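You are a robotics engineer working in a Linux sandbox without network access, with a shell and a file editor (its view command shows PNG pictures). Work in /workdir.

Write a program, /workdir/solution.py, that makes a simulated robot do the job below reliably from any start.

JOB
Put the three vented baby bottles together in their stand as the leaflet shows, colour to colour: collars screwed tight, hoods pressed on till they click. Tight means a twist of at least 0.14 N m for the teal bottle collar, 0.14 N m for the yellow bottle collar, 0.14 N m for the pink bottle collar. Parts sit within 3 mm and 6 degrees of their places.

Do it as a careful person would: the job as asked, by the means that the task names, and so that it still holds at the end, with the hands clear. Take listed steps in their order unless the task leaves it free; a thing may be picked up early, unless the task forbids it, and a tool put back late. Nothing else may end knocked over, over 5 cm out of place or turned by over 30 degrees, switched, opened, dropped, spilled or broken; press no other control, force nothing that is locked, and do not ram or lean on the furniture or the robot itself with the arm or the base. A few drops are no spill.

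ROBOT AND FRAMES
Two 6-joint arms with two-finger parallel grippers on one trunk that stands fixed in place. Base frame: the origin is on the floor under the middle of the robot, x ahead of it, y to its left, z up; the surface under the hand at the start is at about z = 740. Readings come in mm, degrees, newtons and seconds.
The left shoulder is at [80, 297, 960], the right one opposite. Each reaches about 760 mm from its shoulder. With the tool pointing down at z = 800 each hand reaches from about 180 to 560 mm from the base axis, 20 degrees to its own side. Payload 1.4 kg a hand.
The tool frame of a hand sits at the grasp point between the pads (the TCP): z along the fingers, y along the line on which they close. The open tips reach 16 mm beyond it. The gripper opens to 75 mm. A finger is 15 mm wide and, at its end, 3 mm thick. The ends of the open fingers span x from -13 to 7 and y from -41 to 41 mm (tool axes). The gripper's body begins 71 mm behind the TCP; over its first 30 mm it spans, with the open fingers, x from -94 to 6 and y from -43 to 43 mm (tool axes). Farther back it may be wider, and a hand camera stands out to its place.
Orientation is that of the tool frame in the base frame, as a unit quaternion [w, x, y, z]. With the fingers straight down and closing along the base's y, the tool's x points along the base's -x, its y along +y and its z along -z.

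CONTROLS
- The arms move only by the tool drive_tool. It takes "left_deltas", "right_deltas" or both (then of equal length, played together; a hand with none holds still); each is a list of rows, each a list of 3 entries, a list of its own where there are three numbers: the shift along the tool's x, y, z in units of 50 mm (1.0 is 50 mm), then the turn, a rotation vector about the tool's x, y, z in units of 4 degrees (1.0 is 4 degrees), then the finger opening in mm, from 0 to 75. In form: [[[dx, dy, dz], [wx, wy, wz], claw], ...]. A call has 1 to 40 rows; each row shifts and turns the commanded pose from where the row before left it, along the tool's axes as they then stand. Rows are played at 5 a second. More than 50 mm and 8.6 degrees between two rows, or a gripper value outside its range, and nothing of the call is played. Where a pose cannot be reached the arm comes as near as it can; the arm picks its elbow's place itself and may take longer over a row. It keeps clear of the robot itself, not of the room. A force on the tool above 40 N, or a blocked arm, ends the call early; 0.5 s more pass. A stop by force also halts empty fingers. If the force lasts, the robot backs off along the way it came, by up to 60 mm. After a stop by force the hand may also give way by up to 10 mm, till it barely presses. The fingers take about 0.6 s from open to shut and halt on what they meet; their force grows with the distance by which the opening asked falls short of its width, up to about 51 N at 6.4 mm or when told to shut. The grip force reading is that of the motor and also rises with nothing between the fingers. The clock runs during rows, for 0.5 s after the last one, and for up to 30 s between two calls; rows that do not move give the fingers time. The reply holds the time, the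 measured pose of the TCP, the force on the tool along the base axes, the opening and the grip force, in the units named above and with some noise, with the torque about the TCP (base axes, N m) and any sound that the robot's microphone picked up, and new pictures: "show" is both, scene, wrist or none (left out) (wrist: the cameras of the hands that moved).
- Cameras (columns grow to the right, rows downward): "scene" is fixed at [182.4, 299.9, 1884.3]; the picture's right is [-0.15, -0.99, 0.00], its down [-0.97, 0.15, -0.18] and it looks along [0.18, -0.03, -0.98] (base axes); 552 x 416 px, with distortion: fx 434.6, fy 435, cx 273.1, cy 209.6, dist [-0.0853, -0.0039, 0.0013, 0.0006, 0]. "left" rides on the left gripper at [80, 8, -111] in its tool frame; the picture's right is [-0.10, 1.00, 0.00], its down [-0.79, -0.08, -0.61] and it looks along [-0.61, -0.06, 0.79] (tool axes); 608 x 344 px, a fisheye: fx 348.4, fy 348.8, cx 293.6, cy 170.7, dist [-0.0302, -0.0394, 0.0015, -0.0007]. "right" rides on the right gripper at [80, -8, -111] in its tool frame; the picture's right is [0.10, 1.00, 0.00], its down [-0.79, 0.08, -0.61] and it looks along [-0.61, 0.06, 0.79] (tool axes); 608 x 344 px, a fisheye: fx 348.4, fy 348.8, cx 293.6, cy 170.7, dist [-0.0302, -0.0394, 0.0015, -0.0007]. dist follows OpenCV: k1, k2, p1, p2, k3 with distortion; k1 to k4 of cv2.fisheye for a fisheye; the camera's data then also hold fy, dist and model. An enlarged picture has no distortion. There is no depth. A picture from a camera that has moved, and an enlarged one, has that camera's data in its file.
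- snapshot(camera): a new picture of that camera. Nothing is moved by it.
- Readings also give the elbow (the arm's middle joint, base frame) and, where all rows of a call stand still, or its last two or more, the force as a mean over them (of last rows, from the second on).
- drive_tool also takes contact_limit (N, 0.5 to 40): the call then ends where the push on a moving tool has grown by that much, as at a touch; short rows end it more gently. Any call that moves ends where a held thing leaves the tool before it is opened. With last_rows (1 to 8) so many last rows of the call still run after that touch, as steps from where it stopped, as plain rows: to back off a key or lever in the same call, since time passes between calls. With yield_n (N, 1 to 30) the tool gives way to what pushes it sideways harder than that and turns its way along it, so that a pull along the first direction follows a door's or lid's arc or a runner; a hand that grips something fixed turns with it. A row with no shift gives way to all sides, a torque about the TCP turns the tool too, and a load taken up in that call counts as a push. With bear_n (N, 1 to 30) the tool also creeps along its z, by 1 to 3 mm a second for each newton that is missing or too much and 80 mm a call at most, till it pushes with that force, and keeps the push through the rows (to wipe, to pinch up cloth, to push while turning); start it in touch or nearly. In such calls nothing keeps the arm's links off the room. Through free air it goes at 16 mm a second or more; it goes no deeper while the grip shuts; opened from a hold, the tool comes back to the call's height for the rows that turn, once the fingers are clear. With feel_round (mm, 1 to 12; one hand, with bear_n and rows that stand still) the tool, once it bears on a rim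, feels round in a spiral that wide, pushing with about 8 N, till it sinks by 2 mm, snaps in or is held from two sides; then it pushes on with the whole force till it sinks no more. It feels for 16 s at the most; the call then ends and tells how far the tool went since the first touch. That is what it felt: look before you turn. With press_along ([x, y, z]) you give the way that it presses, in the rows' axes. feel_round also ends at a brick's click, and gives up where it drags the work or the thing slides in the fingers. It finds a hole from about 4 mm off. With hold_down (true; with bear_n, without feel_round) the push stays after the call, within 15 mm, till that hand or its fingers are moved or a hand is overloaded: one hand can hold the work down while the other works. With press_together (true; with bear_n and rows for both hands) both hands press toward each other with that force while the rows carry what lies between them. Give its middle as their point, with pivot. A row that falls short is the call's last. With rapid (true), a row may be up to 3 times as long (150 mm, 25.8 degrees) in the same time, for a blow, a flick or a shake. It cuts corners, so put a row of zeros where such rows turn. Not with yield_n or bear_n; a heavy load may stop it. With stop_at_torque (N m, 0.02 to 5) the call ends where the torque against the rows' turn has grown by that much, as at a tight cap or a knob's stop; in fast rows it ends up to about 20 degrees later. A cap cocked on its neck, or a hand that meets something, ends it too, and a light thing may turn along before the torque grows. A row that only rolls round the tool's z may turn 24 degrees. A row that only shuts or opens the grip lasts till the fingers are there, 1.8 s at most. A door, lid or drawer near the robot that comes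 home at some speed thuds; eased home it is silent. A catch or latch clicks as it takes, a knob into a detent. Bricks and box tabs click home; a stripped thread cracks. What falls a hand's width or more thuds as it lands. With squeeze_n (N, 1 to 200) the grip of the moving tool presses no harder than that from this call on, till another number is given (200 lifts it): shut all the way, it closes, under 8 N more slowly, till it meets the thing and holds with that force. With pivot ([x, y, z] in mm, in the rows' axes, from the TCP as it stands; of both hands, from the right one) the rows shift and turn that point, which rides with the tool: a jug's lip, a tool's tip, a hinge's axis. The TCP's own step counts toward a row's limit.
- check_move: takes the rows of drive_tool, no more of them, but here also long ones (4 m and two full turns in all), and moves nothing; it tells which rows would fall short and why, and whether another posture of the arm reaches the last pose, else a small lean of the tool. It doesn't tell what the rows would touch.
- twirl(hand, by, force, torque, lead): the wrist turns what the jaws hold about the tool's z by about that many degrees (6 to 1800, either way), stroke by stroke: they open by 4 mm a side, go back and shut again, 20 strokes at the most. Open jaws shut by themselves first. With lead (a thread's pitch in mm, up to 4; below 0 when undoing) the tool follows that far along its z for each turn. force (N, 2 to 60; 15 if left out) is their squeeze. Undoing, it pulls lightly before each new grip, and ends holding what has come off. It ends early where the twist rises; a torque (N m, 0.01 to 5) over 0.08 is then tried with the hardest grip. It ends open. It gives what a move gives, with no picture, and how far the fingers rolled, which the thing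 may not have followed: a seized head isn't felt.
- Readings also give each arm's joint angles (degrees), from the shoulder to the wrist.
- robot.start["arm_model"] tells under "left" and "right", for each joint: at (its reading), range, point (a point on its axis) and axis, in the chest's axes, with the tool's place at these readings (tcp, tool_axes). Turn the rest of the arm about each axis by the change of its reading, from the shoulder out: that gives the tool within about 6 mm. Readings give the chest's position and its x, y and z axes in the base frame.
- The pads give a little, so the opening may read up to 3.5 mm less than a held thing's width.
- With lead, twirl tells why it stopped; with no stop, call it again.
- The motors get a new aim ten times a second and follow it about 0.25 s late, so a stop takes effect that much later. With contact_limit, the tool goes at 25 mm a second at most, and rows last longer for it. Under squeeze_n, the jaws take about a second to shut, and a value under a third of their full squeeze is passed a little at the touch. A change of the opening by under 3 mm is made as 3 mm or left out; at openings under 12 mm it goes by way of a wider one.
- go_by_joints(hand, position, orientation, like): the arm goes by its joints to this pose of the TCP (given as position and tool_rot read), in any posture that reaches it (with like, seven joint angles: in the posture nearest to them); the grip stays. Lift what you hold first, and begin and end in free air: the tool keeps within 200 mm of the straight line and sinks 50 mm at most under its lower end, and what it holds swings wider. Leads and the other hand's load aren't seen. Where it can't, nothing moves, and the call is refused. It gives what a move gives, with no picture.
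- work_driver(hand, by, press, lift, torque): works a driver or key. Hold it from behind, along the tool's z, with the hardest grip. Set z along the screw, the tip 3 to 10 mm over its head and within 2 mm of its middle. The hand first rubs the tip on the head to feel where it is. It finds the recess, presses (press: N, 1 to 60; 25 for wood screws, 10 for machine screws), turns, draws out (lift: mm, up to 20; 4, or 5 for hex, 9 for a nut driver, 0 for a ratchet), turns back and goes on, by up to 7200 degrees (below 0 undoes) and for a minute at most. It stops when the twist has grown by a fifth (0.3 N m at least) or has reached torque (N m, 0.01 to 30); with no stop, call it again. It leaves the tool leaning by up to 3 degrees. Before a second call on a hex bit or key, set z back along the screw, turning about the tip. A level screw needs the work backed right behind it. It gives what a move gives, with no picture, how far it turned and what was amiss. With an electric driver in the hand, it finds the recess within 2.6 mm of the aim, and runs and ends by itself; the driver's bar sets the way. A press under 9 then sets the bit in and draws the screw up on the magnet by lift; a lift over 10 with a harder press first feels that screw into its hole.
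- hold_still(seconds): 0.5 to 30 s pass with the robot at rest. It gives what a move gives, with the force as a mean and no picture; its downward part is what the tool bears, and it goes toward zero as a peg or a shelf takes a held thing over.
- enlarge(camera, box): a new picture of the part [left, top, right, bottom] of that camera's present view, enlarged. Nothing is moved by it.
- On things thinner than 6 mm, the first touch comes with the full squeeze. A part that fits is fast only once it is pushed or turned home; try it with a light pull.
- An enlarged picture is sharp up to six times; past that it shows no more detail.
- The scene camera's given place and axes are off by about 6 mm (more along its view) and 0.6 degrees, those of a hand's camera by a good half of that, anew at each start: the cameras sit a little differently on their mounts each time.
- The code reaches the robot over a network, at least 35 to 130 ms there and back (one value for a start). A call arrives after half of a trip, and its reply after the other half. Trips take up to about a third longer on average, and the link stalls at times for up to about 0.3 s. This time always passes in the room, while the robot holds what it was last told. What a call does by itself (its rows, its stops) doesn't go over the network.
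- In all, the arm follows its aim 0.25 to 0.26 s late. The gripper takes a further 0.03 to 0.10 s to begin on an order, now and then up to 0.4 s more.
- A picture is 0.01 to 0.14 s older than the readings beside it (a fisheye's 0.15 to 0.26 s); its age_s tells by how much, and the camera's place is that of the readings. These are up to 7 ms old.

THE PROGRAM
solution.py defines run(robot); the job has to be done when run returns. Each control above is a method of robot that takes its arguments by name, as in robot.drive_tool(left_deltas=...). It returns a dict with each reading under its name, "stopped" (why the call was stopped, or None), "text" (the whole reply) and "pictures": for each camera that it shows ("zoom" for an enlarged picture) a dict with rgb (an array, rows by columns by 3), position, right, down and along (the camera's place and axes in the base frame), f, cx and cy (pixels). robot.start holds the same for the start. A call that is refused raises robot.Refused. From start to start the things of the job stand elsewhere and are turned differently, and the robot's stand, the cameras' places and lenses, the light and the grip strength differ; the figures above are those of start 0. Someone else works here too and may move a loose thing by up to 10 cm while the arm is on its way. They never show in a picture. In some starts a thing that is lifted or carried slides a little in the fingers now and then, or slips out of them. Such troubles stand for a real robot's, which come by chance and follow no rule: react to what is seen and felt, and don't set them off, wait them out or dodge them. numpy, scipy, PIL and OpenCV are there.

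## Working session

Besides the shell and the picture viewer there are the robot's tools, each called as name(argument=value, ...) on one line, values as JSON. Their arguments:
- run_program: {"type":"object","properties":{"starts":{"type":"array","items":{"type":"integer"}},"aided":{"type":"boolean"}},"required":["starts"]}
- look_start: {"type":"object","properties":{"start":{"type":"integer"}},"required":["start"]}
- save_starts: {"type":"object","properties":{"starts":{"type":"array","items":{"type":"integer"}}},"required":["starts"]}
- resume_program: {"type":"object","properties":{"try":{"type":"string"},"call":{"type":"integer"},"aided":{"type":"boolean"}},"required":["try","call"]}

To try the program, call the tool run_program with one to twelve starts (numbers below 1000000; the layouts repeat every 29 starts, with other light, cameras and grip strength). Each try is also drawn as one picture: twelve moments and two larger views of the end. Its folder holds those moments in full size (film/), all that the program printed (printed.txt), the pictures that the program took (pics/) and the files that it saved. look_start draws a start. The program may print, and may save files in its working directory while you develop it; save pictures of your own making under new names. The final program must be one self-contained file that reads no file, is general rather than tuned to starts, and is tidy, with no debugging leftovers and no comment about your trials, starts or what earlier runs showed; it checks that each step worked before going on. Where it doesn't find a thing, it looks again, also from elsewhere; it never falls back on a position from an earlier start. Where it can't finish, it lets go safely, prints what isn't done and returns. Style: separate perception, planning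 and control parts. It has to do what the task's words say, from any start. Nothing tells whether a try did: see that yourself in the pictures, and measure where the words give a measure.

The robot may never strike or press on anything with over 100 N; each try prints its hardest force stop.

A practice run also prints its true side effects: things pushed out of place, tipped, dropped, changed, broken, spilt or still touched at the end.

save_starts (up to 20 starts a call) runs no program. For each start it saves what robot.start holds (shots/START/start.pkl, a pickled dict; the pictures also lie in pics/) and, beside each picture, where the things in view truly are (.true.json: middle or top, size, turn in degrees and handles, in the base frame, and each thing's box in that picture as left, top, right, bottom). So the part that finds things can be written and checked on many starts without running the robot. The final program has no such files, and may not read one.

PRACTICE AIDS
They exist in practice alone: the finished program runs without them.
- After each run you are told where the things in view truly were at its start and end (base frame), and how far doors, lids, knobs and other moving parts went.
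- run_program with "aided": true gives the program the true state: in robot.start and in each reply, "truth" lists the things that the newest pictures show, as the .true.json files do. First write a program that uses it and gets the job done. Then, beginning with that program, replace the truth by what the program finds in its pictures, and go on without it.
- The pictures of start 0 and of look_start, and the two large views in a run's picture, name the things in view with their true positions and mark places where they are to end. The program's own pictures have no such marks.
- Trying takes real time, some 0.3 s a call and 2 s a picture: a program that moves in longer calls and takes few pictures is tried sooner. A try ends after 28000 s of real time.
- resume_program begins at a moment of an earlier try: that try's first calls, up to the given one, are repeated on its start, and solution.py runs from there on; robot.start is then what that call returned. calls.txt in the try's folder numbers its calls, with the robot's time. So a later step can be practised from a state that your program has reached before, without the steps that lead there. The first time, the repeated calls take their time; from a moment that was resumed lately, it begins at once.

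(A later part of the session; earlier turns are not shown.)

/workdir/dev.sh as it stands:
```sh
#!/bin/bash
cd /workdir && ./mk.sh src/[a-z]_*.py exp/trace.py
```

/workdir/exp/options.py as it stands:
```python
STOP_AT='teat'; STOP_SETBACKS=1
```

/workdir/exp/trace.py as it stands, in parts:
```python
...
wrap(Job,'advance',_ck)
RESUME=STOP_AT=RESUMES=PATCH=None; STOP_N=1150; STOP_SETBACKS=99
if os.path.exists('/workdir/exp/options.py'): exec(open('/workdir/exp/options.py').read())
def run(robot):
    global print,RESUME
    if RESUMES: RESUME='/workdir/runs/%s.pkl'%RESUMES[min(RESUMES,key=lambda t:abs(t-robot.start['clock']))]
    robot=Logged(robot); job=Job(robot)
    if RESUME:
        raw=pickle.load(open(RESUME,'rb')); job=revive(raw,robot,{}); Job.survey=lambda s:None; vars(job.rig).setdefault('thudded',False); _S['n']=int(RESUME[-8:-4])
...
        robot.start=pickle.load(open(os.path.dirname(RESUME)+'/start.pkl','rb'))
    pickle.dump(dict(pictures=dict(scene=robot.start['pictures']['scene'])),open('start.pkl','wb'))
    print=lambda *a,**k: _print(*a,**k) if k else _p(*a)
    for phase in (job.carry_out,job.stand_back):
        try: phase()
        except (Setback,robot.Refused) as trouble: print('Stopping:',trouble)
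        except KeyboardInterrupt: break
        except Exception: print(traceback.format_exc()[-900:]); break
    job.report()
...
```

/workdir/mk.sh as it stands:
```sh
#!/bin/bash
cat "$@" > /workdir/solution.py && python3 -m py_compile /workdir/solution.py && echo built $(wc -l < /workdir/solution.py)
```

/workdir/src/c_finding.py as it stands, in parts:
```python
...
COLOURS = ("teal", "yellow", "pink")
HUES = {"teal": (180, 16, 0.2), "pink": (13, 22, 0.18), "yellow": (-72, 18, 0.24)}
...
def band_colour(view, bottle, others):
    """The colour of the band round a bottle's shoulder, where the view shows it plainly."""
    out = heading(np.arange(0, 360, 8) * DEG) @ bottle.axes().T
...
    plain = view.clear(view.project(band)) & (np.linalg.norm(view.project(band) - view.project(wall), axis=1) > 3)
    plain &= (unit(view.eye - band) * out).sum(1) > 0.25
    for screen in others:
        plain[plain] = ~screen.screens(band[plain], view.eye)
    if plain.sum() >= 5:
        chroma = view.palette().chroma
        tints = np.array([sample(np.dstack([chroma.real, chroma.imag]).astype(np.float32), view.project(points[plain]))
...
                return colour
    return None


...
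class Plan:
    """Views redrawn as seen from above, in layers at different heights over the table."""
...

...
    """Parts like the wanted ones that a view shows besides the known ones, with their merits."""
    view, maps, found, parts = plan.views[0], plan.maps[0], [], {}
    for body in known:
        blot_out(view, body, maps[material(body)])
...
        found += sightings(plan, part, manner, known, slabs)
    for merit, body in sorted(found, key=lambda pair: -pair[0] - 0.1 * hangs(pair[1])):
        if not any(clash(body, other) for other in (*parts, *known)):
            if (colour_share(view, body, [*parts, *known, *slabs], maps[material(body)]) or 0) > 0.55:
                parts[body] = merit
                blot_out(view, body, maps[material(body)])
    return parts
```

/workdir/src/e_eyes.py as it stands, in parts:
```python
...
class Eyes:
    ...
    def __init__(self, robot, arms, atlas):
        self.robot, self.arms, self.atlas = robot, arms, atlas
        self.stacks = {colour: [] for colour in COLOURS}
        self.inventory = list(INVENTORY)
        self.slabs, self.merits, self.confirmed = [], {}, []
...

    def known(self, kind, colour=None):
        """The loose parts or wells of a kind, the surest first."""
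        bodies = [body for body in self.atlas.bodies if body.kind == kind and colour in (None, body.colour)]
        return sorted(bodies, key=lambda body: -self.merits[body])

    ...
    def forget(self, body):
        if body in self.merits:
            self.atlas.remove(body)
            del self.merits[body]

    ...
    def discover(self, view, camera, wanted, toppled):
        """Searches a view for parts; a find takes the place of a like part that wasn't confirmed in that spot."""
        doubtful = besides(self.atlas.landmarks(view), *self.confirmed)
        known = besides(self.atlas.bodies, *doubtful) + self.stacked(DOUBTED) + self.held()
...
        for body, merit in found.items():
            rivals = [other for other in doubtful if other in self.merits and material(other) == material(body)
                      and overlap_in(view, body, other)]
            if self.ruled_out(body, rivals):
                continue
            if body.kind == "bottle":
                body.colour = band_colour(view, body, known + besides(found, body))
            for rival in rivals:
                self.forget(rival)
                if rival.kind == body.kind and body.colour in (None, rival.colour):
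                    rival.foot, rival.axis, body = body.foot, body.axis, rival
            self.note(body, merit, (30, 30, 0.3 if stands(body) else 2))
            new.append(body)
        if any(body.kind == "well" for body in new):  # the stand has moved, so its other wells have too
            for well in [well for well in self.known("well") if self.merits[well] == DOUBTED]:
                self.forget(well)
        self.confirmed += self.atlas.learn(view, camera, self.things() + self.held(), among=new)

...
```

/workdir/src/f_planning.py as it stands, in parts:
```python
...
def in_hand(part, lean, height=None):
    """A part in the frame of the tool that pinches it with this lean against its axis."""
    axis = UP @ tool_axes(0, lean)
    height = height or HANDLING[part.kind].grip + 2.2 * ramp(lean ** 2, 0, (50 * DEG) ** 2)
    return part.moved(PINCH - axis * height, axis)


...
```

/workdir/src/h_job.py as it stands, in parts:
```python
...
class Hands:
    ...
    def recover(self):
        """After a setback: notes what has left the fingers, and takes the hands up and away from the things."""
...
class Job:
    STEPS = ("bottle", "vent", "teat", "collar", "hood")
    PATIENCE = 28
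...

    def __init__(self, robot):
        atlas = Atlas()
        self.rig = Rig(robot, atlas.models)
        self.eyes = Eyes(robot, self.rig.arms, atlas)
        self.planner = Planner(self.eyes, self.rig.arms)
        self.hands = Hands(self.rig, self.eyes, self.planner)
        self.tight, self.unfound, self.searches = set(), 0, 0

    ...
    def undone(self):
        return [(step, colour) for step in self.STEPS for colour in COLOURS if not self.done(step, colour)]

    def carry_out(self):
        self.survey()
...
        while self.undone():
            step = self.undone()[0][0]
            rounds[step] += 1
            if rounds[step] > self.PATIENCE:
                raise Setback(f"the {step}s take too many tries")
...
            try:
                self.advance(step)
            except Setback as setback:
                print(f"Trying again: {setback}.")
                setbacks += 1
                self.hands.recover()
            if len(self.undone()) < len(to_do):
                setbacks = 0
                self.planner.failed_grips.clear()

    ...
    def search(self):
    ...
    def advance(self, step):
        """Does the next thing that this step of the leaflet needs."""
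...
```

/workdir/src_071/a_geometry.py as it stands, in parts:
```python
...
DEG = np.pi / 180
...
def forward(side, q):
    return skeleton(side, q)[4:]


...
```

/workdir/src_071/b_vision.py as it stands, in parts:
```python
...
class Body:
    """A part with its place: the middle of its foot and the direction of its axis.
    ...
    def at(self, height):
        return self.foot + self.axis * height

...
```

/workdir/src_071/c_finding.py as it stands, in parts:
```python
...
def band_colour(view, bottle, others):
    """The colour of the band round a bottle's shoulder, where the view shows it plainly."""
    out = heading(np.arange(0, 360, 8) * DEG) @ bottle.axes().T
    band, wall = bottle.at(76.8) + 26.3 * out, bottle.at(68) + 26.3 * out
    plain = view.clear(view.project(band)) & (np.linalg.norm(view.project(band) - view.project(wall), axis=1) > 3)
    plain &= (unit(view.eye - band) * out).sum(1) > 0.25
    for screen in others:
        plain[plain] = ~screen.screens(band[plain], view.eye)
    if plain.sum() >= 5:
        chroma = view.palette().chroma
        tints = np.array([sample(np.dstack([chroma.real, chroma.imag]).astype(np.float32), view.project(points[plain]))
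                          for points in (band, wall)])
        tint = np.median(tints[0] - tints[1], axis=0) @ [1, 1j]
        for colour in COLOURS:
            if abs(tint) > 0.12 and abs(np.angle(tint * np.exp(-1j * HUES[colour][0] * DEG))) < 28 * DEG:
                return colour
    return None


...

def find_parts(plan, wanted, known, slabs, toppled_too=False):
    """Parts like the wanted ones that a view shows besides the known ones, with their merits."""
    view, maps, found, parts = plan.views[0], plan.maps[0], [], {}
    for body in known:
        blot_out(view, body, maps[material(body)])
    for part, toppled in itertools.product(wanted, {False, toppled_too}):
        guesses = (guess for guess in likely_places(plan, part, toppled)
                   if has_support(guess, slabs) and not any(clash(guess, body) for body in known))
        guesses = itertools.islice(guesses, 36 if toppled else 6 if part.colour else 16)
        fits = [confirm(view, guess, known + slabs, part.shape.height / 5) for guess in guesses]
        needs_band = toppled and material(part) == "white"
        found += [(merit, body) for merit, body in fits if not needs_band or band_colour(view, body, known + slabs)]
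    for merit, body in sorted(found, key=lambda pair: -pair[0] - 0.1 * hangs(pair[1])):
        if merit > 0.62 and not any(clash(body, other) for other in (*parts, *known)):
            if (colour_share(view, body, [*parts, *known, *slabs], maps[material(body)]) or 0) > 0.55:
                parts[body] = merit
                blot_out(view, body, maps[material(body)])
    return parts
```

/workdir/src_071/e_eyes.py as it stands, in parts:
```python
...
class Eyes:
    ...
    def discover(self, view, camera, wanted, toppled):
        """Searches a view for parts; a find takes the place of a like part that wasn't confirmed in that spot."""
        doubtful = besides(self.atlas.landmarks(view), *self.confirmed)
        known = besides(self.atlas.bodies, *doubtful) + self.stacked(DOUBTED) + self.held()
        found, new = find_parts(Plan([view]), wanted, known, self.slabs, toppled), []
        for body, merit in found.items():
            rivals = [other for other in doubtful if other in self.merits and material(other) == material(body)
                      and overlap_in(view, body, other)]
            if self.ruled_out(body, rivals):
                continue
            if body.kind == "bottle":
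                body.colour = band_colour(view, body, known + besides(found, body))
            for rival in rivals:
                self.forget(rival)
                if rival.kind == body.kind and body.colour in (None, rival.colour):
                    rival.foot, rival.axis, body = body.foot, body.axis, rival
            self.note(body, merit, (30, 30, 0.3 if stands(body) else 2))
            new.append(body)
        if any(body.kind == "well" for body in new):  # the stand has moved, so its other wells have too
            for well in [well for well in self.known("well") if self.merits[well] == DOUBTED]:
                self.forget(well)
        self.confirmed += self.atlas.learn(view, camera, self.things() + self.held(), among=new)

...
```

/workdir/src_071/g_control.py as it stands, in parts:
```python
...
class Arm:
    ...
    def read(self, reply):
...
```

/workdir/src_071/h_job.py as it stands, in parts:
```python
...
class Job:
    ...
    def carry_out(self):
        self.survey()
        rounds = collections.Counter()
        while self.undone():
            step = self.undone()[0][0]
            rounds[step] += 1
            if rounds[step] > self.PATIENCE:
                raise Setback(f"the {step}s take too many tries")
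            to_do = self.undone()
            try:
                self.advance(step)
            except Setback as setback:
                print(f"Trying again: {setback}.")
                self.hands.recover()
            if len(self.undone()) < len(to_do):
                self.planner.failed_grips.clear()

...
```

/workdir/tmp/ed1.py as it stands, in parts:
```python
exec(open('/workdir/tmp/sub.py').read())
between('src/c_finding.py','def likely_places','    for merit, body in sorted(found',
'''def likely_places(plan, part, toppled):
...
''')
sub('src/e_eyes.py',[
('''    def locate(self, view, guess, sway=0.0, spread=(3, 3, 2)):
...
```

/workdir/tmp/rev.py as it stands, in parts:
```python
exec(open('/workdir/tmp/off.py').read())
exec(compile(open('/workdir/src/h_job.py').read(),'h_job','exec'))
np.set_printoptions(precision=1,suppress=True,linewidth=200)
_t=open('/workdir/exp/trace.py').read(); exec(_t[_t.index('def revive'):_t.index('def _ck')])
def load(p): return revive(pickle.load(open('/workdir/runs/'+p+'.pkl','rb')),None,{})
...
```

View /workdir/tmp/a.png

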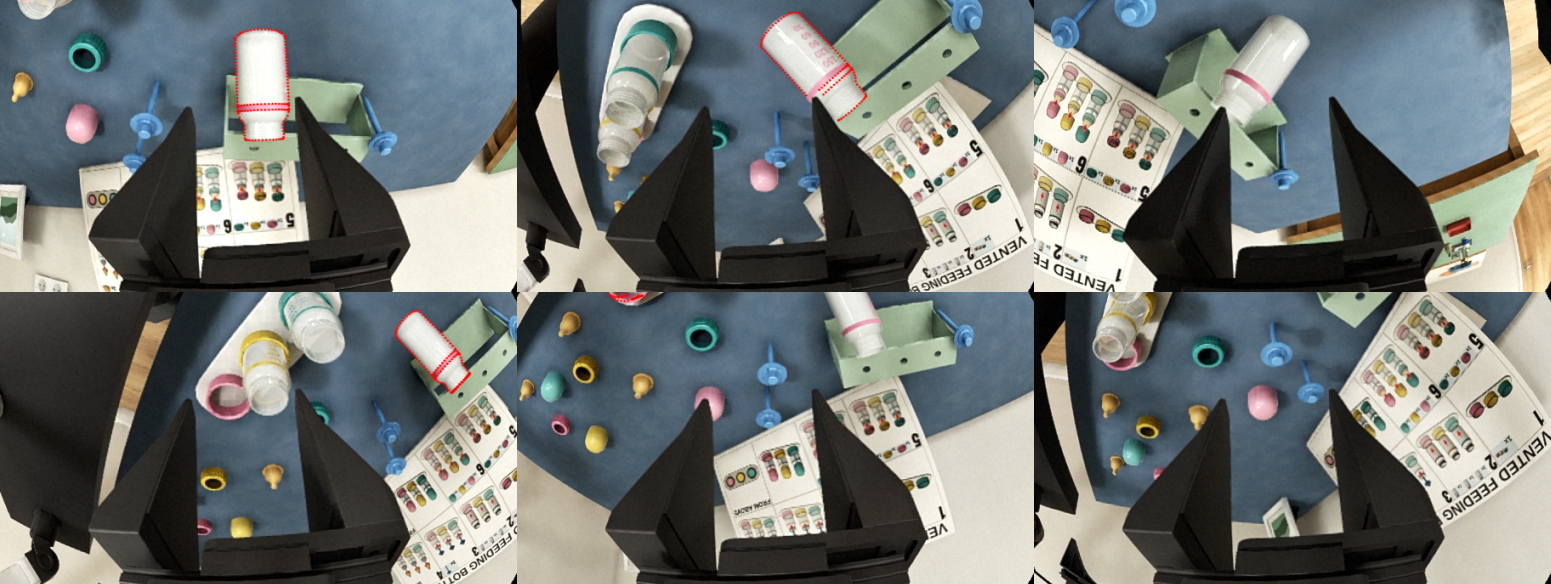

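```bash
cd /workdir && python3 - <<'EOF'
def sub(f,a,b):
    s=open(f).read(); assert s.count(a)==1,(f,a,s.count(a)); open(f,'w').write(s.replace(a,b))
f='src/c_finding.py'
sub(f,"def find_parts(plan, wanted, known, slabs, toppled_too=False):","def find_parts(plan, wanted, known, slabs, manners):")
sub(f,"itertools.product(wanted, (upright, fallen, leaning) if toppled_too else (upright,))","itertools.product(wanted, manners)")
sub(f,"    band, wall = bottle.at(76.8) + 26.3 * out, bottle.at(68) + 26.3 * out\n","    band, wall, lower_wall = (bottle.at(height) + 26.3 * out for height in (76.8, 68, 60))\n")
sub(f,'''                          for points in (band, wall)])
        tint = np.median(tints[0] - tints[1], axis=0) @ [1, 1j]
        for colour in COLOURS:
            if abs(tint) > 0.12 and abs(np.angle(tint * np.exp(-1j * HUES[colour][0] * DEG))) < 28 * DEG:
''','''                          for points in (band, wall, lower_wall)])
        tint, unevenness = np.median(tints[:2] - tints[1:], axis=1) @ [1, 1j]
        for colour in COLOURS if abs(tint) > max(0.12, 1.5 * abs(unevenness)) else ():
            if abs(np.angle(tint * np.exp(-1j * HUES[colour][0] * DEG))) < 28 * DEG:
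''')
f='src/e_eyes.py'
sub(f,'''        self.slabs, self.merits, self.confirmed = [], {}, []
''','''        self.slabs, self.merits, self.confirmed = [], {}, []
        self.thorough = False
''')
sub(f,'''        found, new = find_parts(Plan([view]), wanted, known, self.slabs, toppled), []
''','''        manners = [upright] + [fallen] * toppled + [leaning] * (toppled and self.thorough)
        found, new = find_parts(Plan([view]), wanted, known, self.slabs, manners), []
''')
f='src/h_job.py'
sub(f,'''    PATIENCE = 28
''','''    PATIENCE = 28
    THOROUGH_AFTER = range(2, 7)
''')
sub(f,"        rounds = collections.Counter()\n","        rounds, setbacks = collections.Counter(), 0\n")
sub(f,'''            to_do = self.undone()
            try:
                self.advance(step)
            except Setback as setback:
                print(f"Trying again: {setback}.")
                self.hands.recover()
            if len(self.undone()) < len(to_do):
''','''            to_do, self.eyes.thorough = self.undone(), setbacks in self.THOROUGH_AFTER
            try:
                self.advance(step)
            except Setback as setback:
                print(f"Trying again: {setback}.")
                setbacks += 1
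                self.hands.recover()
            if len(self.undone()) < len(to_do):
                setbacks = 0
''')
sub('exp/trace.py',"        robot.start=pickle.load(","        if PATCH: PATCH(job,robot)\n        robot.start=pickle.load(")
sub('exp/trace.py',"RESUME=STOP_AT=RESUMES=None;","RESUME=STOP_AT=RESUMES=PATCH=None;")
EOF
cat > tmp/f4.py <<'EOF'
exec(open('/workdir/tmp/rev.py').read())
import os
rows=[];last=None
for f in sorted(glob.glob('runs/0[45]*/s0*.pkl')):
    d=pickle.load(open(f,'rb'))
    if d['kind']!='vent' or 'taken' not in d: continue
    key=(os.path.dirname(f),tuple(d['taken'][0]))
    if key==last: continue
    last=key; h=Body('vent',None,*d['after']); t=Body('vent',None,*d['taken']); L=np.arccos(-t.axis[2])
    low=lambda b:(np.array([6.5,0,16])-b.foot)@b.axis
    rows.append((L/DEG,low(t),low(h),d['gap']))
rows=np.array(sorted(rows)); print(len(rows)); print(rows.T); print(rows.mean(0),rows.std(0))
EOF
python3 tmp/f4.py; grep -h "reloc vent" runs/0[57]*/log.txt | grep -v UNUSED | python3 -c "
import sys,re,numpy as np
v=np.array([list(map(float,re.search(r'\[(.*?)\]',l)[1].split())) for l in sys.stdin]); print(len(v),v.mean(0),v.std(0),v.min(0),v.max(0))"; grep -l "missed the vent" runs/*/printed.txt; grep -h "missed the vent" runs/*/printed.txt | sort | uniq -c
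```

```text
52
[[14.6 14.7 14.7 14.9 14.9 15.  15.  15.1 15.1 15.2 15.4 21.6 21.7 21.8 21.8 21.9 21.9 21.9 21.9 22.  22.1 22.1 22.1 22.1 22.1 22.2 27.9 28.  28.  28.2 28.3 33.8 33.9 34.  34.2 34.5 39.7 39.8 39.8
  39.9 39.9 39.9 40.1 40.6 44.8 45.2 45.2 45.4 45.5 48.6 51.9 55. ]
 [81.1 79.3 81.5 80.6 81.3 80.3 80.1 81.1 81.8 79.1 81.8 80.  79.9 81.3 79.6 80.5 81.2 82.1 82.2 80.  79.4 80.6 81.9 80.5 81.9 82.1 82.6 82.2 79.6 81.9 79.9 80.4 81.4 80.9 81.1 81.3 81.3 81.5 79.5
  80.3 81.3 81.8 80.7 81.8 81.2 81.5 81.4 80.3 82.  80.7 82.6 82.6]
 [81.3 79.3 81.5 80.5 81.2 80.4 83.2 81.6 81.9 79.4 82.2 80.  80.2 81.2 79.6 80.6 81.  82.3 82.5 80.6 81.6 81.1 85.8 81.6 82.3 82.2 82.2 82.3 79.5 82.2 79.2 81.  81.4 81.1 81.3 81.4 81.3 81.5 79.1
  80.5 81.2 81.8 80.3 81.9 80.9 81.5 81.4 80.1 82.  80.3 83.2 82.2]
 [12.9 12.9 12.9 13.  12.9 12.9 13.  12.7 12.8 12.9 13.  13.  13.  12.9 13.  12.9 12.9 12.9 12.9 12.6 13.  12.4 12.7 12.8 13.  13.  12.9 12.9 12.8 13.  12.9 12.5 12.9 12.9 13.  12.9 13.  12.9 12.7
  12.6 12.9 12.9 12.9 12.5 12.7 13.  12.5 12.9 13.  13.2 12.8 12.9]]
[29.  81.  81.3 12.9] [11.5  0.9  1.2  0.2]
78 [ 0.69615385 -0.17179487 -0.26794872] [1.0246253  0.69206073 0.51998363] [-2.2 -1.6 -2.4] [4.6 3.2 2. ]
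runs/033_start2/printed.txt
runs/033_start3/printed.txt
runs/033_start4/printed.txt
runs/038_start2/printed.txt
runs/044_start181/printed.txt
runs/045_start237/printed.txt
runs/058_start668/printed.txt
runs/058_start830/printed.txt
runs/066_start1199/printed.txt
runs/071_start406292/printed.txt
runs/072_start215059/printed.txt
      5 Trying again: the fingers missed the vent and stopped 0 mm apart.
      1 Trying again: the fingers missed the vent and stopped 1 mm apart.
      1 Trying again: the fingers missed the vent and stopped 23 mm apart.
      1 Trying again: the fingers missed the vent and stopped 30 mm apart.
      4 Trying again: the fingers missed the vent.
```

```bash
cd /workdir && for r in 044_start181 045_start237 058_start668 058_start830 066_start1199; do echo == $r; grep -B7 -A3 -m1 "missed the vent" runs/$r/log.txt | cut -c1-170; done; cat > exp/options.py <<'EOF'
STOP_AT='vent'; STOP_SETBACKS=7; RESUME='/workdir/runs/073_start551312/ck0085.pkl'
def PATCH(job,robot):
    for arm in job.rig.arms.values(): arm.read(robot.start); arm.aim=forward(arm.side,arm.q)
    arm=job.rig.arms['left']; b=job.eyes.known('bottle')[0]; job.eyes.forget(b); job.eyes.thorough=False
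    arm.claw=0.0; arm.held=arm.taken=in_hand(b,8*DEG); job.hands.recover()
EOF
./dev.sh
```

```text
== 044_start181
#190 388s   note vent@[470.9 151.9 791.3] ax[ -8.7 -11.2  55.5] (3,)
#190 388s   truth: bottle [468 125 802] t0 z748.0 | tube [474 133 831] t14 z782.0
#190 388s  >>> Trying again: the vent doesn't sit right.
#190 388s  RECOVER
#192 390s  == advance vent cpu 72
#192 390s  PICK Move(1 left vent@[461.8 134.6 783.9] lean34 )
#197 400s   locate vent q0.73 n40 d [-3.   3.4 -0.2] ax [ 2.1 -3.3] 
#200 407s  >>> Trying again: the fingers missed the vent and stopped 30 mm apart.
#200 407s  RECOVER
#203 412s  == advance vent cpu 74
#203 412s  PICK Move(1 left vent@[462.1 134.7 783.5] lean34 )
== 045_start237
#173 363s   onseat vent q0.74 n71 d [ 0.1 -0.7 -1.1] ax [-0.1  1.6] 
#173 363s   truth: stand [479 170 756] t0 z740.0 | bottle [480 169 802] t0 z748.0 | tube [480 169 827] t0 z784.0
#173 363s  == advance vent cpu 71
#173 363s  PICK Move(1 left vent@[500.1 525.3 755.4] ax[-1.1  3.7 57.2] lean22 )
#178 371s   locate vent q0.74 n99 d [-1.  -3.9  1. ] ax [-0.5  8.4] 
#183 384s   settle x4 step mm [-1.   1.5  0.8]
#184 384s   reloc vent q0.71 n173 ray/side/up [ 1.5 -1.  -0.3] elbow 68 
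#186 389s  >>> Trying again: the fingers missed the vent and stopped 0 mm apart.
#186 389s  RECOVER
#189 394s  == advance vent cpu 72
#189 394s  PICK Move(1 left vent@[500.2 525.3 755.4] ax[-1.1  3.7 57.2] lean22 )
== 058_start668
#109 221s   lowered True F [ 0.1 -0.5  5.4]
#112 227s   onseat teal bottle q0.86 n140 d [-0.5 -0.2  1.2] ax [-0.   0.2] 
#112 227s   truth: 
#112 227s  == advance vent cpu 53
#112 227s  PICK Move(0 left vent@[490.8 509.5 740. ] lean22 )
#119 241s   settle x1 step mm [ 0.7 -1.1  0.3]
#120 241s   reloc vent q0.73 n162 ray/side/up [-2.2 -0.4 -0.1] elbow 83 
#122 246s  >>> Trying again: the fingers missed the vent and stopped 1 mm apart.
#122 246s  RECOVER
#125 250s  == advance vent cpu 55
#125 250s  PICK Move(0 left vent@[490.5 509.4 740.1] lean22 )
== 058_start830
#169 348s   onseat vent q0.80 n70 d [-0.5 -0.1 -0.1] ax [-0.3  0.4] 
#169 348s   truth: 
#169 348s  == advance vent cpu 66
#169 348s  PICK Move(6 left vent@[486.8 231.4 740. ] lean45 )
#176 361s   settle x1 step mm [ 1.5  1.2 -0.6]
#177 361s   reloc vent q0.83 n174 ray/side/up [ 2.2 -1.2 -0.6] elbow 132 
#179 366s   settle x2 step mm [ 0.7 -2.6 -2.1]
#181 371s  >>> Trying again: the fingers missed the vent and stopped 23 mm apart.
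#181 371s  RECOVER
#184 375s  == advance vent cpu 68
#184 375s  PICK Move(6 left vent@[486.8 231.4 739.9] lean45 )
== 066_start1199
#228 491s   DOUBT vent@[296.7  68.4 742. ] ax[ 23.1 -50.9  12.7]
#230 496s   FORGOT vent@[296.7  68.4 742. ] ax[ 23.1 -50.9  12.7] in discover merit 0.5
#230 496s   note vent@[298.8  66.9 743.3] ax[ 30.1 -47.2  12.4] (0.6887896060943604,)
#230 496s   onseat vent q0.61 n58 d [ 1.6  0.8 -1.6] ax [5.  1.5] FAILED
#237 518s   settle x3 step mm [-1.2 11.3 -1.3]
#238 518s   reloc vent q0.65 n162 ray/side/up [0.4 1.9 0.6] elbow 95 
#241 525s   settle x3 step mm [-0.2 14.3  2.3]
#243 528s  >>> Trying again: the fingers missed the vent and stopped 0 mm apart.
#243 528s  RECOVER
#246 533s  == advance vent cpu 5
#246 533s  PICK Move(14 right vent@[298.1  68.6 742.2] ax[ 30.1 -47.2  12.4] lean52 )
built 2608
```

resume_program(try="072_start551312", call=90)

```text
start 551312: the program ran to its end; ended at 599 s after 146 calls; force stops 0; side effects: none; picture: runs/075_start551312/film.png
truly, at the start (base frame, mm): bottle stand middle [312.0, 150.0, 756.0], turned -98.0 degrees; teal vented bottle middle [342.0, 432.0, 794.0], turned -71.0 degrees; vent tube middle [554.0, 431.0, 799.0], turned -124.0 degrees; latex teat middle [454.0, -56.0, 760.0], turned -149.0 degrees; yellow vented bottle middle [437.0, 201.0, 794.0], turned -172.0 degrees; vent tube middle [582.0, 116.0, 783.0], turned 74.0 degrees; latex teat middle [280.0, -70.0, 760.0], turned 168.0 degrees; pink vented bottle middle [444.0, 296.0, 794.0], turned -175.0 degrees; vent tube middle [508.0, 162.0, 783.0], turned -49.0 degrees; latex teat middle [288.0, -288.0, 760.0], turned -22.0 degrees; teal bottle collar middle [436.0, 91.0, 750.0], turned 166.0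 degrees; teal teat hood middle [334.0, -207.0, 762.0], turned 171.0 degrees; yellow bottle collar middle [362.0, -119.0, 750.0], turned -175.0 degrees; yellow teat hood middle [492.0, -254.0, 762.0], turned -4.0 degrees; pink bottle collar middle [411.0, -308.0, 750.0], turned 129.0 degrees; pink teat hood middle [550.0, 20.0, 762.0], turned 64.0 degrees
truly, at the end (base frame, mm): bottle stand middle [311.0, 150.0, 756.0], turned -97.0 degrees; teal vented bottle middle [322.0, 229.0, 802.0], turned -108.0 degrees; vent tube middle [555.0, 430.0, 799.0], turned -122.0 degrees; latex teat middle [454.0, -56.0, 760.0], turned -149.0 degrees; yellow vented bottle middle [311.0, 150.0, 802.0], turned 169.0 degrees; vent tube middle [582.0, 116.0, 783.0], turned 74.0 degrees; latex teat middle [280.0, -70.0, 760.0], turned 168.0 degrees; pink vented bottle middle [302.0, 71.0, 802.0], turned -162.0 degrees; vent tube middle [508.0, 162.0, 783.0], turned -49.0 degrees; latex teat middle [288.0, -288.0, 760.0], turned -22.0 degrees; teal bottle collar middle [436.0, 91.0, 750.0], turned 166.0 degrees; teal teat hood middle [334.0, -207.0, 762.0], turned 171.0 degrees; yellow bottle collar middle [362.0, -119.0, 750.0], turned -175.0 degrees; yellow teat hood middle [492.0, -254.0, 762.0], turned -4.0 degrees; pink bottle collar middle [411.0, -308.0, 750.0], turned 129.0 degrees; pink teat hood middle [550.0, 20.0, 762.0], turned 64.0 degrees
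Trying again: no bottle is to be seen.
Trying again: no bottle is to be seen.
Trying again: stopped in row 8 (left hand): the held thing left the tool; the commanded pose is now the measured one.
Not done: teal vent, yellow vent, pink vent, teal teat, yellow teat, pink teat, teal collar, yellow collar, pink collar, teal hood, yellow hood, pink hood.
```

```bash
cd /workdir && ls && cat exp/options.py && cat mk.sh && cat dev.sh && diff -r src src_071
```

```text
L.sh
S.sh
__pycache__
crop.py
dev.sh
exp
mk.sh
mont.py
old
pics
runs
shots
solution.py
src
src_032
src_033
src_039
src_040
src_043
src_044
src_045
src_047
src_053
src_058
src_059
src_071
start0
tmp
tr.py
STOP_AT='vent'; STOP_SETBACKS=7; RESUME='/workdir/runs/073_start551312/ck0085.pkl'
def PATCH(job,robot):
    for arm in job.rig.arms.values(): arm.read(robot.start); arm.aim=forward(arm.side,arm.q)
    arm=job.rig.arms['left']; b=job.eyes.known('bottle')[0]; job.eyes.forget(b); job.eyes.thorough=False
    arm.claw=0.0; arm.held=arm.taken=in_hand(b,8*DEG); job.hands.recover()
#!/bin/bash
cat "$@" > /workdir/solution.py && python3 -m py_compile /workdir/solution.py && echo built $(wc -l < /workdir/solution.py)
#!/bin/bash
cd /workdir && ./mk.sh src/[a-z]_*.py exp/trace.py
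diff -r src/c_finding.py src_071/c_finding.py
100c100
<     band, wall, lower_wall = (bottle.at(height) + 26.3 * out for height in (76.8, 68, 60))
---
>     band, wall = bottle.at(76.8) + 26.3 * out, bottle.at(68) + 26.3 * out
108,111c108,111
<                           for points in (band, wall, lower_wall)])
<         tint, unevenness = np.median(tints[:2] - tints[1:], axis=1) @ [1, 1j]
<         for colour in COLOURS if abs(tint) > max(0.12, 1.5 * abs(unevenness)) else ():
<             if abs(np.angle(tint * np.exp(-1j * HUES[colour][0] * DEG))) < 28 * DEG:
---
>                           for points in (band, wall)])
>         tint = np.median(tints[0] - tints[1], axis=0) @ [1, 1j]
>         for colour in COLOURS:
>             if abs(tint) > 0.12 and abs(np.angle(tint * np.exp(-1j * HUES[colour][0] * DEG))) < 28 * DEG:
221c221
< def confirm(view, guess, others, lengthwise=0, upward=0.5):
---
> def confirm(view, guess, others, lengthwise=0):
224c224
<     lengthwise is how much farther a lying part may be off along its axis than across it; upward, how far in height.
---
>     lengthwise is how much farther a lying part may be off along its axis than across it.
234c234
<     fit = Fit(view, guess, others, (4, 4, upward), sway_of(guess))
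---
>     fit = Fit(view, guess, others, (4, 4, 0.5), sway_of(guess))
275,303c275,283
< def is_propped(body, props):
<     """Whether one of these points on other things lies close under the raised half of a tilted part."""
<     upper_end = body.axis * np.sign(body.axis[2])
<     along = (props - body.middle()) @ upper_end
<     aside = props - body.middle() - along[:, None] * upper_end
<     return ((along > -10) & (along < body.shape.height / 2 + 10) & (aside[:, 2] < 0)
<             & (np.linalg.norm(aside, axis=1) < body.shape.radius + 10)).any()
< 
< 
< def upright(part):
<     standing = resting(part, (0, 0))
<     return [standing, standing.moved(standing.foot + HANGING * UP)] if part.kind == "vent" else [standing]
< 
< 
< def tilted(part, tilts):
<     return [resting(part, (0, 0), tilt * DEG, yaw) for tilt in tilts
<             for yaw in np.linspace(0, 2 * np.pi, min(int(25 * np.sin(tilt * DEG)) + 1, 24), endpoint=False)]
< 
< 
< def fallen(part):
<     return tilted(part, OTHER_TILTS[part.kind])
< 
< 
< def leaning(part):
<     return tilted(part, [tilt for tilt in range(15, 180, 15) if abs(tilt - OTHER_TILTS[part.kind][0]) > 8])
< 
< 
< def likely_places(plan, models):
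<     """Places where a part could be at rest like one of these models, the likeliest by colour first."""
---
> def likely_places(plan, part, toppled):
>     """Places where a part could be at rest, upright or else toppled, the likeliest by colour first."""
>     if toppled:
>         models = [resting(part, (0, 0), tilt * DEG, yaw * DEG) for tilt in OTHER_TILTS[part.kind]
>                   for yaw in (range(0, 360, 15) if tilt < 180 else [0])]
>     else:
>         models = [resting(part, (0, 0))]
>         if part.kind == "vent":
>             models.append(models[0].moved(models[0].foot + HANGING * UP))
312,325c292
< def sightings(plan, part, manner, known, slabs):
<     """Fits, with their merits, of a part that is upright, fallen or leaning on another thing."""
<     view, others, leans = plan.views[0], known + slabs, manner is leaning
<     props = np.vstack([np.zeros(3), *(thing.points(6) for thing in others if leans)])
<     guesses = (guess for guess in likely_places(plan, manner(part)) if (not leans or is_propped(guess, props))
<                and has_support(guess, slabs) and not any(clash(guess, body) for body in known))
<     needs_band = manner is not upright and material(part) == "white"
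<     for guess in itertools.islice(guesses, 36 if manner is not upright else 6 if part.colour else 16):
<         merit, body = confirm(view, guess, others, part.shape.height / 5, 3 if leans else 0.5)
<         if merit - 0.1 * leans > 0.62 and (not needs_band or band_colour(view, body, others)):
<             yield merit - 0.1 * leans, body
< 
< 
< def find_parts(plan, wanted, known, slabs, manners):
---
> def find_parts(plan, wanted, known, slabs, toppled_too=False):
330,331c297,303
<     for part, manner in itertools.product(wanted, manners):
<         found += sightings(plan, part, manner, known, slabs)
---
>     for part, toppled in itertools.product(wanted, {False, toppled_too}):
>         guesses = (guess for guess in likely_places(plan, part, toppled)
>                    if has_support(guess, slabs) and not any(clash(guess, body) for body in known))
>         guesses = itertools.islice(guesses, 36 if toppled else 6 if part.colour else 16)
>         fits = [confirm(view, guess, known + slabs, part.shape.height / 5) for guess in guesses]
>         needs_band = toppled and material(part) == "white"
>         found += [(merit, body) for merit, body in fits if not needs_band or band_colour(view, body, known + slabs)]
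333c305
<         if not any(clash(body, other) for other in (*parts, *known)):
---
>         if merit > 0.62 and not any(clash(body, other) for other in (*parts, *known)):
diff -r src/e_eyes.py src_071/e_eyes.py
78d77
<         self.thorough = False
186,187c185
<         manners = [upright] + [fallen] * toppled + [leaning] * (toppled and self.thorough)
<         found, new = find_parts(Plan([view]), wanted, known, self.slabs, manners), []
---
>         found, new = find_parts(Plan([view]), wanted, known, self.slabs, toppled), []
diff -r src/f_planning.py src_071/f_planning.py
94,98d93
< def to_be_seen(held, place):
<     """The point down to which the hand's camera has to see a part: the pinch, and on the table the middle too."""
<     return place.at(min(pinched_at(held), place.shape.height / (2 if place.foot[2] < TABLE + 4 else 1)))
< 
< 
221c216
<             costs[fit] += terrain.sight_cost(poses[-1, fit] + axes[fit] @ model.mount()[0], to_be_seen(held, place))
---
>             costs[fit] += terrain.sight_cost(poses[-1, fit] + axes[fit] @ model.mount()[0], place.at(pinched_at(held)))
diff -r src/h_job.py src_071/h_job.py
286,287c286
<         with contextlib.suppress(Setback):  # the grip itself will tell whether the hand is near enough
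<             helper.settle(PINCH, goal + helper_axes @ PINCH, 2.5, 2.5)
---
>         helper.settle(PINCH, goal + helper_axes @ PINCH, 2.5, 2.5)
348d346
<     THOROUGH_AFTER = range(2, 7)
369c367
<         rounds, setbacks = collections.Counter(), 0
---
>         rounds = collections.Counter()
375c373
<             to_do, self.eyes.thorough = self.undone(), setbacks in self.THOROUGH_AFTER
---
>             to_do = self.undone()
380d377
<                 setbacks += 1
383d379
<                 setbacks = 0
```

```bash
cd /workdir && tail -60 runs/075_start551312/log.txt; ls runs | tail -30
```

```text
#131 318s   onseat bottle q0.77 n22 d [ 1.6  4.6 -6.7] ax [ 1.6 21.5] FAILED
#138 328s   onseat bottle q0.68 n71 d [-3.8  0.9 -4.6] ax [0.6 1.2] FAILED
#140 337s   onseat bottle q0.72 n9 d [-4.8  2.5 -3.6] ax [-5.9 12.9] FAILED
#142 344s   onseat bottle q0.00 n0 d [0. 0. 0.] ax [0. 0.] FAILED
#144 350s   onseat bottle q0.00 n0 d [0. 0. 0.] ax [0. 0.] FAILED
#146 356s   onseat bottle q0.00 n0 d [0. 0. 0.] ax [0. 0.] FAILED
#148 363s   onseat bottle q0.00 n0 d [0. 0. 0.] ax [0. 0.] FAILED
#150 370s   onseat bottle q0.00 n0 d [0. 0. 0.] ax [0. 0.] FAILED
#153 382s   locate pink well q0.64 n42 d [-0.3 -0.1 -0.1] 
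#153 382s   onseat bottle q0.38 n63 d [ 0.5 -4.9 -3.3] ax [-12.2  -1.9] FAILED
#155 389s   onseat bottle q0.47 n87 d [-0.9 -5.5 -5.7] ax [  0.6 -17.1] FAILED
#157 396s   onseat bottle q0.00 n0 d [0. 0. 0.] ax [0. 0.] FAILED
#159 403s   onseat bottle q0.00 n0 d [0. 0. 0.] ax [0. 0.] FAILED
#159 403s  searched; missing [bottle]
#159 403s  >>> Trying again: no bottle is to be seen.
#159 403s  RECOVER
#161 409s  == advance bottle cpu 104
#161 409s  SEARCH [bottle]
#164 418s   note pink bottle@[449.6 298.3 754.4] ax[37.1 -2.4 43.6] (0.8293884634971619,)
#164 418s   onseat bottle q0.41 n20 d [-1.8 -2.1 -2.2] ax [  0.8 -18.2] FAILED
#166 447s  searched; missing []
#166 447s  PICK Move(13 left pink bottle@[449.  298.5 754.9] ax[37.1 -2.4 43.6] lean40 )
#174 465s     fine [ 1.4  1.  -0.8] q [-1.2 54.6 62.7 64.4  0.1  1.4] F [-2.  -0.1  0.5] M [ 0.  0. -0.]
#174 465s   settle x2 step mm [ 1.4  1.  -0.8]
#175 465s   reloc bottle q0.97 n216 ray/side/up [ 0.1 -0.5  1. ] elbow 63 
#177 468s   gap 50.7 crept [-0.   0.   0.2]
#178 471s   [drive_tool] ['stopped in row 8 (left hand): the held thing left the tool; the commanded pose is now the measured one']
#178 471s  >>> Trying again: stopped in row 8 (left hand): the held thing left the tool; the commanded pose is now the measured one.
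#178 471s  RECOVER
#181 476s  == advance bottle cpu 132
#181 476s  SEARCH [bottle]
#183 479s   note pink bottle@[458.7 296.7 755. ] ax[37.6 -3.8 43.1] (np.float64(0.7104467210359872),)
#183 479s   onseat bottle q0.00 n0 d [0. 0. 0.] ax [0. 0.] FAILED
#185 508s  searched; missing []
#185 508s  PICK Move(12 left pink bottle@[456.8 296.7 755.2] ax[37.6 -3.8 43.1] lean64 pink bottle@[ 450. -140.  740.])
#193 526s     fine [-0.3  1.2 -1.3] q [ -1.1  32.5 102.7  20.5   1.6   1.8] F [2.5 0.7 0.7] M [-0.  1.  0.]
#193 526s   settle x2 step mm [-0.3  1.2 -1.3]
#194 526s   reloc bottle q0.82 n176 ray/side/up [-0.7 -0.2  0.9] elbow 103 
#196 530s   gap 50.7 crept [-0.3 -0.1 -0.2]
#197 532s  PUT_DOWN left pink bottle@[ 450. -140.  740.]
#199 537s   held q [39 53 47 55 28] d [1.9 0.4 2.2] ang 3.2 
#201 540s   held q [64 69 62 66 58] d [-0.1 -0.3  0.1] ang 0.8 
#204 547s   note pink bottle@[ 451.7 -140.8  740. ] (3,)
#204 547s  == advance bottle cpu 162
#204 547s  PICK Move(0 right pink bottle@[ 451.7 -140.8  740. ] lean15 )
#212 569s   settle x1 step mm [-0.2 -0.7  0.4]
#213 569s   reloc bottle q0.90 n247 ray/side/up [-0.   0.   0.3] elbow 93 
#215 572s   gap 50.8 crept [-0.1  0.2  0. ]
#216 574s  INSERT right pink well@[300.5  74.8 740. ]
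#220 581s   sight bottle lean 15 est [-0.1  3.8 37.3] tilt [-0.   0.1] q77
#222 583s   sight bottle lean 15 est [-0.9 -1.4 29.6] tilt [0.2 0. ] q79
#224 588s     fine [ 1.4  8.8 -0.1] q [ 56.1  38.8  80.8  47.1  -5.8 -22.1] F [-0.5 -0.6 -1.2] M [ 0. -0. -0.]
#224 588s   settle x2 step mm [ 1.4  8.8 -0.1]
#225 588s   sight bottle lean 15 est [ 2.4 -2.3 30.2] tilt [-0.3  0.4] q78
#228 594s   sight bottle lean 15 est [ 0.3 -0.7  1. ] tilt [-0. -0.] q78
#228 594s   lowered True F [-1.1 -1.7  3.9]
#231 599s   onseat pink bottle q0.86 n135 d [0.8 0.1 1.2] ax [-0.1 -0.4] 
#231 599s   truth: 
#231 599s  == advance vent cpu 168
#231 599s  >>> Not done: teal vent, yellow vent, pink vent, teal teat, yellow teat, pink teat, teal collar, yellow collar, pink collar, teal hood, yellow hood, pink hood.
064_start72345
064_start777001
064_start83456
064_start94567
065_start1199
066_start1199
067_start777001
068_start777001
069_start777001
070_start777001
071_start231606
071_start400268
071_start406292
071_start526525
071_start59061
071_start69285
071_start788629
071_start89108
072_start120542
072_start215059
072_start540223
072_start551312
072_start556906
072_start599117
072_start602172
072_start61698
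073_start215059
073_start551312
074_start215059
075_start551312
```

```bash
cd /workdir && : > exp/options.py && ./mk.sh src/[a-z]_*.py && rm -rf src_076 && cp -r src src_076 && cp solution.py old/final_076.py && md5sum solution.py && awk 'length>120' solution.py | wc -l && grep -n -E "open\(|pickle|truth|RESUME|STOP_AT|imwrite|\.save" solution.py; python3 -c "
for n in (318328+24-318328%29, 847113): print(n, n%29)"; ls -d runs/*start318328 runs/*start847113 2>&1
```

```text
built 2446
05abf037d2e702e26363e7267d4c2085  solution.py
0
318328 24
847113 23
ls: cannot access 'runs/*start318328': No such file or directory
ls: cannot access 'runs/*start847113': No such file or directory
```

run_program(starts=[318328,847113])

```text
start 318328: the program ran to its end; ended at 2218 s after 715 calls; force stops 0; side effects: none; picture: runs/076_start318328/film.png
truly, at the start (base frame, mm): bottle stand middle [421.0, 103.0, 756.0], turned -5.0 degrees; teal vented bottle middle [476.0, 573.0, 794.0], turned -157.0 degrees; vent tube middle [733.0, 425.0, 783.0], turned 113.0 degrees; latex teat middle [423.0, -29.0, 760.0], turned -16.0 degrees; yellow vented bottle middle [386.0, 232.0, 794.0], turned -164.0 degrees; vent tube middle [481.0, 224.0, 783.0], turned 50.0 degrees; latex teat middle [297.0, -119.0, 760.0], turned 69.0 degrees; pink vented bottle middle [477.0, 336.0, 794.0], turned -109.0 degrees; vent tube middle [441.0, 497.0, 783.0], turned 78.0 degrees; latex teat middle [375.0, -98.0, 760.0], turned 26.0 degrees; teal bottle collar middle [598.0, -196.0, 750.0], turned 80.0 degrees; teal teat hood middle [685.0, -298.0, 762.0], turned -87.0 degrees; yellow bottle collar middle [576.0, -121.0, 750.0], turned -13.0 degrees; yellow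 teat hood middle [590.0, -347.0, 762.0], turned 144.0 degrees; pink bottle collar middle [422.0, -322.0, 750.0], turned -51.0 degrees; pink teat hood middle [438.0, -190.0, 762.0], turned 84.0 degrees
truly, at the end (base frame, mm): bottle stand middle [421.0, 103.0, 756.0], turned -5.0 degrees; teal vented bottle middle [341.0, 110.0, 802.0], turned 165.0 degrees; vent tube middle [738.0, 405.0, 752.0], turned 138.0 degrees; latex teat middle [423.0, -29.0, 760.0], turned -16.0 degrees; yellow vented bottle middle [421.0, 103.0, 802.0], turned -160.0 degrees; vent tube middle [501.0, 96.0, 827.0], turned 35.0 degrees; latex teat middle [297.0, -119.0, 760.0], turned 69.0 degrees; pink vented bottle middle [501.0, 96.0, 802.0], turned -139.0 degrees; vent tube middle [420.0, 104.0, 827.0], turned 19.0 degrees; latex teat middle [375.0, -98.0, 760.0], turned 26.0 degrees; teal bottle collar middle [598.0, -196.0, 750.0], turned 80.0 degrees; teal teat hood middle [685.0, -298.0, 762.0], turned -87.0 degrees; yellow bottle collar middle [576.0, -121.0, 750.0], turned -13.0 degrees; yellow teat hood middle [590.0, -347.0, 762.0], turned 144.0 degrees; pink bottle collar middle [422.0, -322.0, 750.0], turned -51.0 degrees; pink teat hood middle [438.0, -190.0, 762.0], turned 84.0 degrees
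Trying again: the fingers missed the vent and stopped 0 mm apart.
Trying again: the vent is not where it was.
Trying again: there is no way to take the vent where it seems to be.
Trying again: there is no way to take the vent where it seems to be.
Trying again: there is no way to take the vent where it seems to be.
Trying again: there is no way to take the vent where it seems to be.
Trying again: there is no way to take the vent where it seems to be.
Trying again: there is no way to take the vent where it seems to be.
Trying again: there is no way to take the vent where it seems to be.
Trying again: there is no way to take the vent where it seems to be.
Trying again: there is no way to take the vent where it seems to be.
Trying again: there is no way to take the vent where it seems to be.
Trying again: there is no way to take the vent where it seems to be.
Trying again: there is no way to take the vent where it seems to be.
Trying again: there is no way to take the vent where it seems to be.
Trying again: there is no way to take the vent where it seems to be.
Trying again: there is no way to take the vent where it seems to be.
Trying again: there is no way to take the vent where it seems to be.
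Trying again: there is no way to take the vent where it seems to be.
Trying again: there is no way to take the vent where it seems to be.
Trying again: there is no way to take the vent where it seems to be.
Trying again: there is no way to take the vent where it seems to be.
Trying again: there is no way to take the vent where it seems to be.
Trying again: there is no way to take the vent where it seems to be.
Trying again: there is no way to take the vent where it seems to be.
Trying again: there is no way to take the vent where it seems to be.
Stopping: the vents take too many tries.
Not done: teal vent, teal teat, yellow teat, pink teat, teal collar, yellow collar, pink collar, teal hood, yellow hood, pink hood.

start 847113: the program ran to its end; ended at 1524 s after 717 calls; force stops 0; side effects: none; picture: runs/076_start847113/film.png
truly, at the start (base frame, mm): bottle stand middle [368.0, 114.0, 756.0], turned -86.0 degrees; teal vented bottle middle [566.0, 430.0, 794.0], turned 166.0 degrees; vent tube middle [503.0, 542.0, 783.0], turned 50.0 degrees; latex teat middle [369.0, -135.0, 760.0], turned 132.0 degrees; yellow vented bottle middle [342.0, 526.0, 794.0], turned 172.0 degrees; vent tube middle [536.0, 214.0, 783.0], turned 147.0 degrees; latex teat middle [237.0, -196.0, 760.0], turned 169.0 degrees; pink vented bottle middle [295.0, 329.0, 794.0], turned 64.0 degrees; vent tube middle [217.0, 201.0, 783.0], turned 123.0 degrees; latex teat middle [510.0, -156.0, 760.0], turned -128.0 degrees; teal bottle collar middle [641.0, -196.0, 750.0], turned 37.0 degrees; teal teat hood middle [324.0, -236.0, 762.0], turned -125.0 degrees; yellow bottle collar middle [238.0, 28.0, 750.0], turned 28.0 degrees; yellow teat hood middle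 [510.0, -52.0, 762.0], turned 57.0 degrees; pink bottle collar middle [292.0, -319.0, 750.0], turned -111.0 degrees; pink teat hood middle [511.0, 72.0, 762.0], turned -127.0 degrees
truly, at the end (base frame, mm): bottle stand middle [367.0, 113.0, 756.0], turned -87.0 degrees; teal vented bottle middle [362.0, 193.0, 802.0], turned 60.0 degrees; vent tube middle [366.0, 114.0, 827.0], turned -70.0 degrees; latex teat middle [367.0, 114.0, 878.0], turned 96.0 degrees; yellow vented bottle middle [366.0, 113.0, 802.0], turned 23.0 degrees; vent tube middle [371.0, 34.0, 827.0], turned 61.0 degrees; latex teat middle [363.0, 193.0, 878.0], turned 62.0 degrees; pink vented bottle middle [371.0, 33.0, 802.0], turned -31.0 degrees; vent tube middle [363.0, 193.0, 827.0], turned 148.0 degrees; latex teat middle [371.0, 34.0, 878.0], turned -171.0 degrees; teal bottle collar middle [362.0, 193.0, 855.0], turned -142.0 degrees; teal teat hood middle [362.0, 193.0, 881.0], turned -70.0 degrees; yellow bottle collar middle [366.0, 113.0, 855.0], turned -174.0 degrees; yellow teat hood middle [366.0, 113.0, 881.0], turned 82.0 degrees; pink bottle collar middle [371.0, 33.0, 855.0], turned 163.0 degrees; pink teat hood middle [371.0, 33.0, 881.0], turned -129.0 degrees
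Trying again: the teat doesn't sit right.
All three bottles are put together.
```

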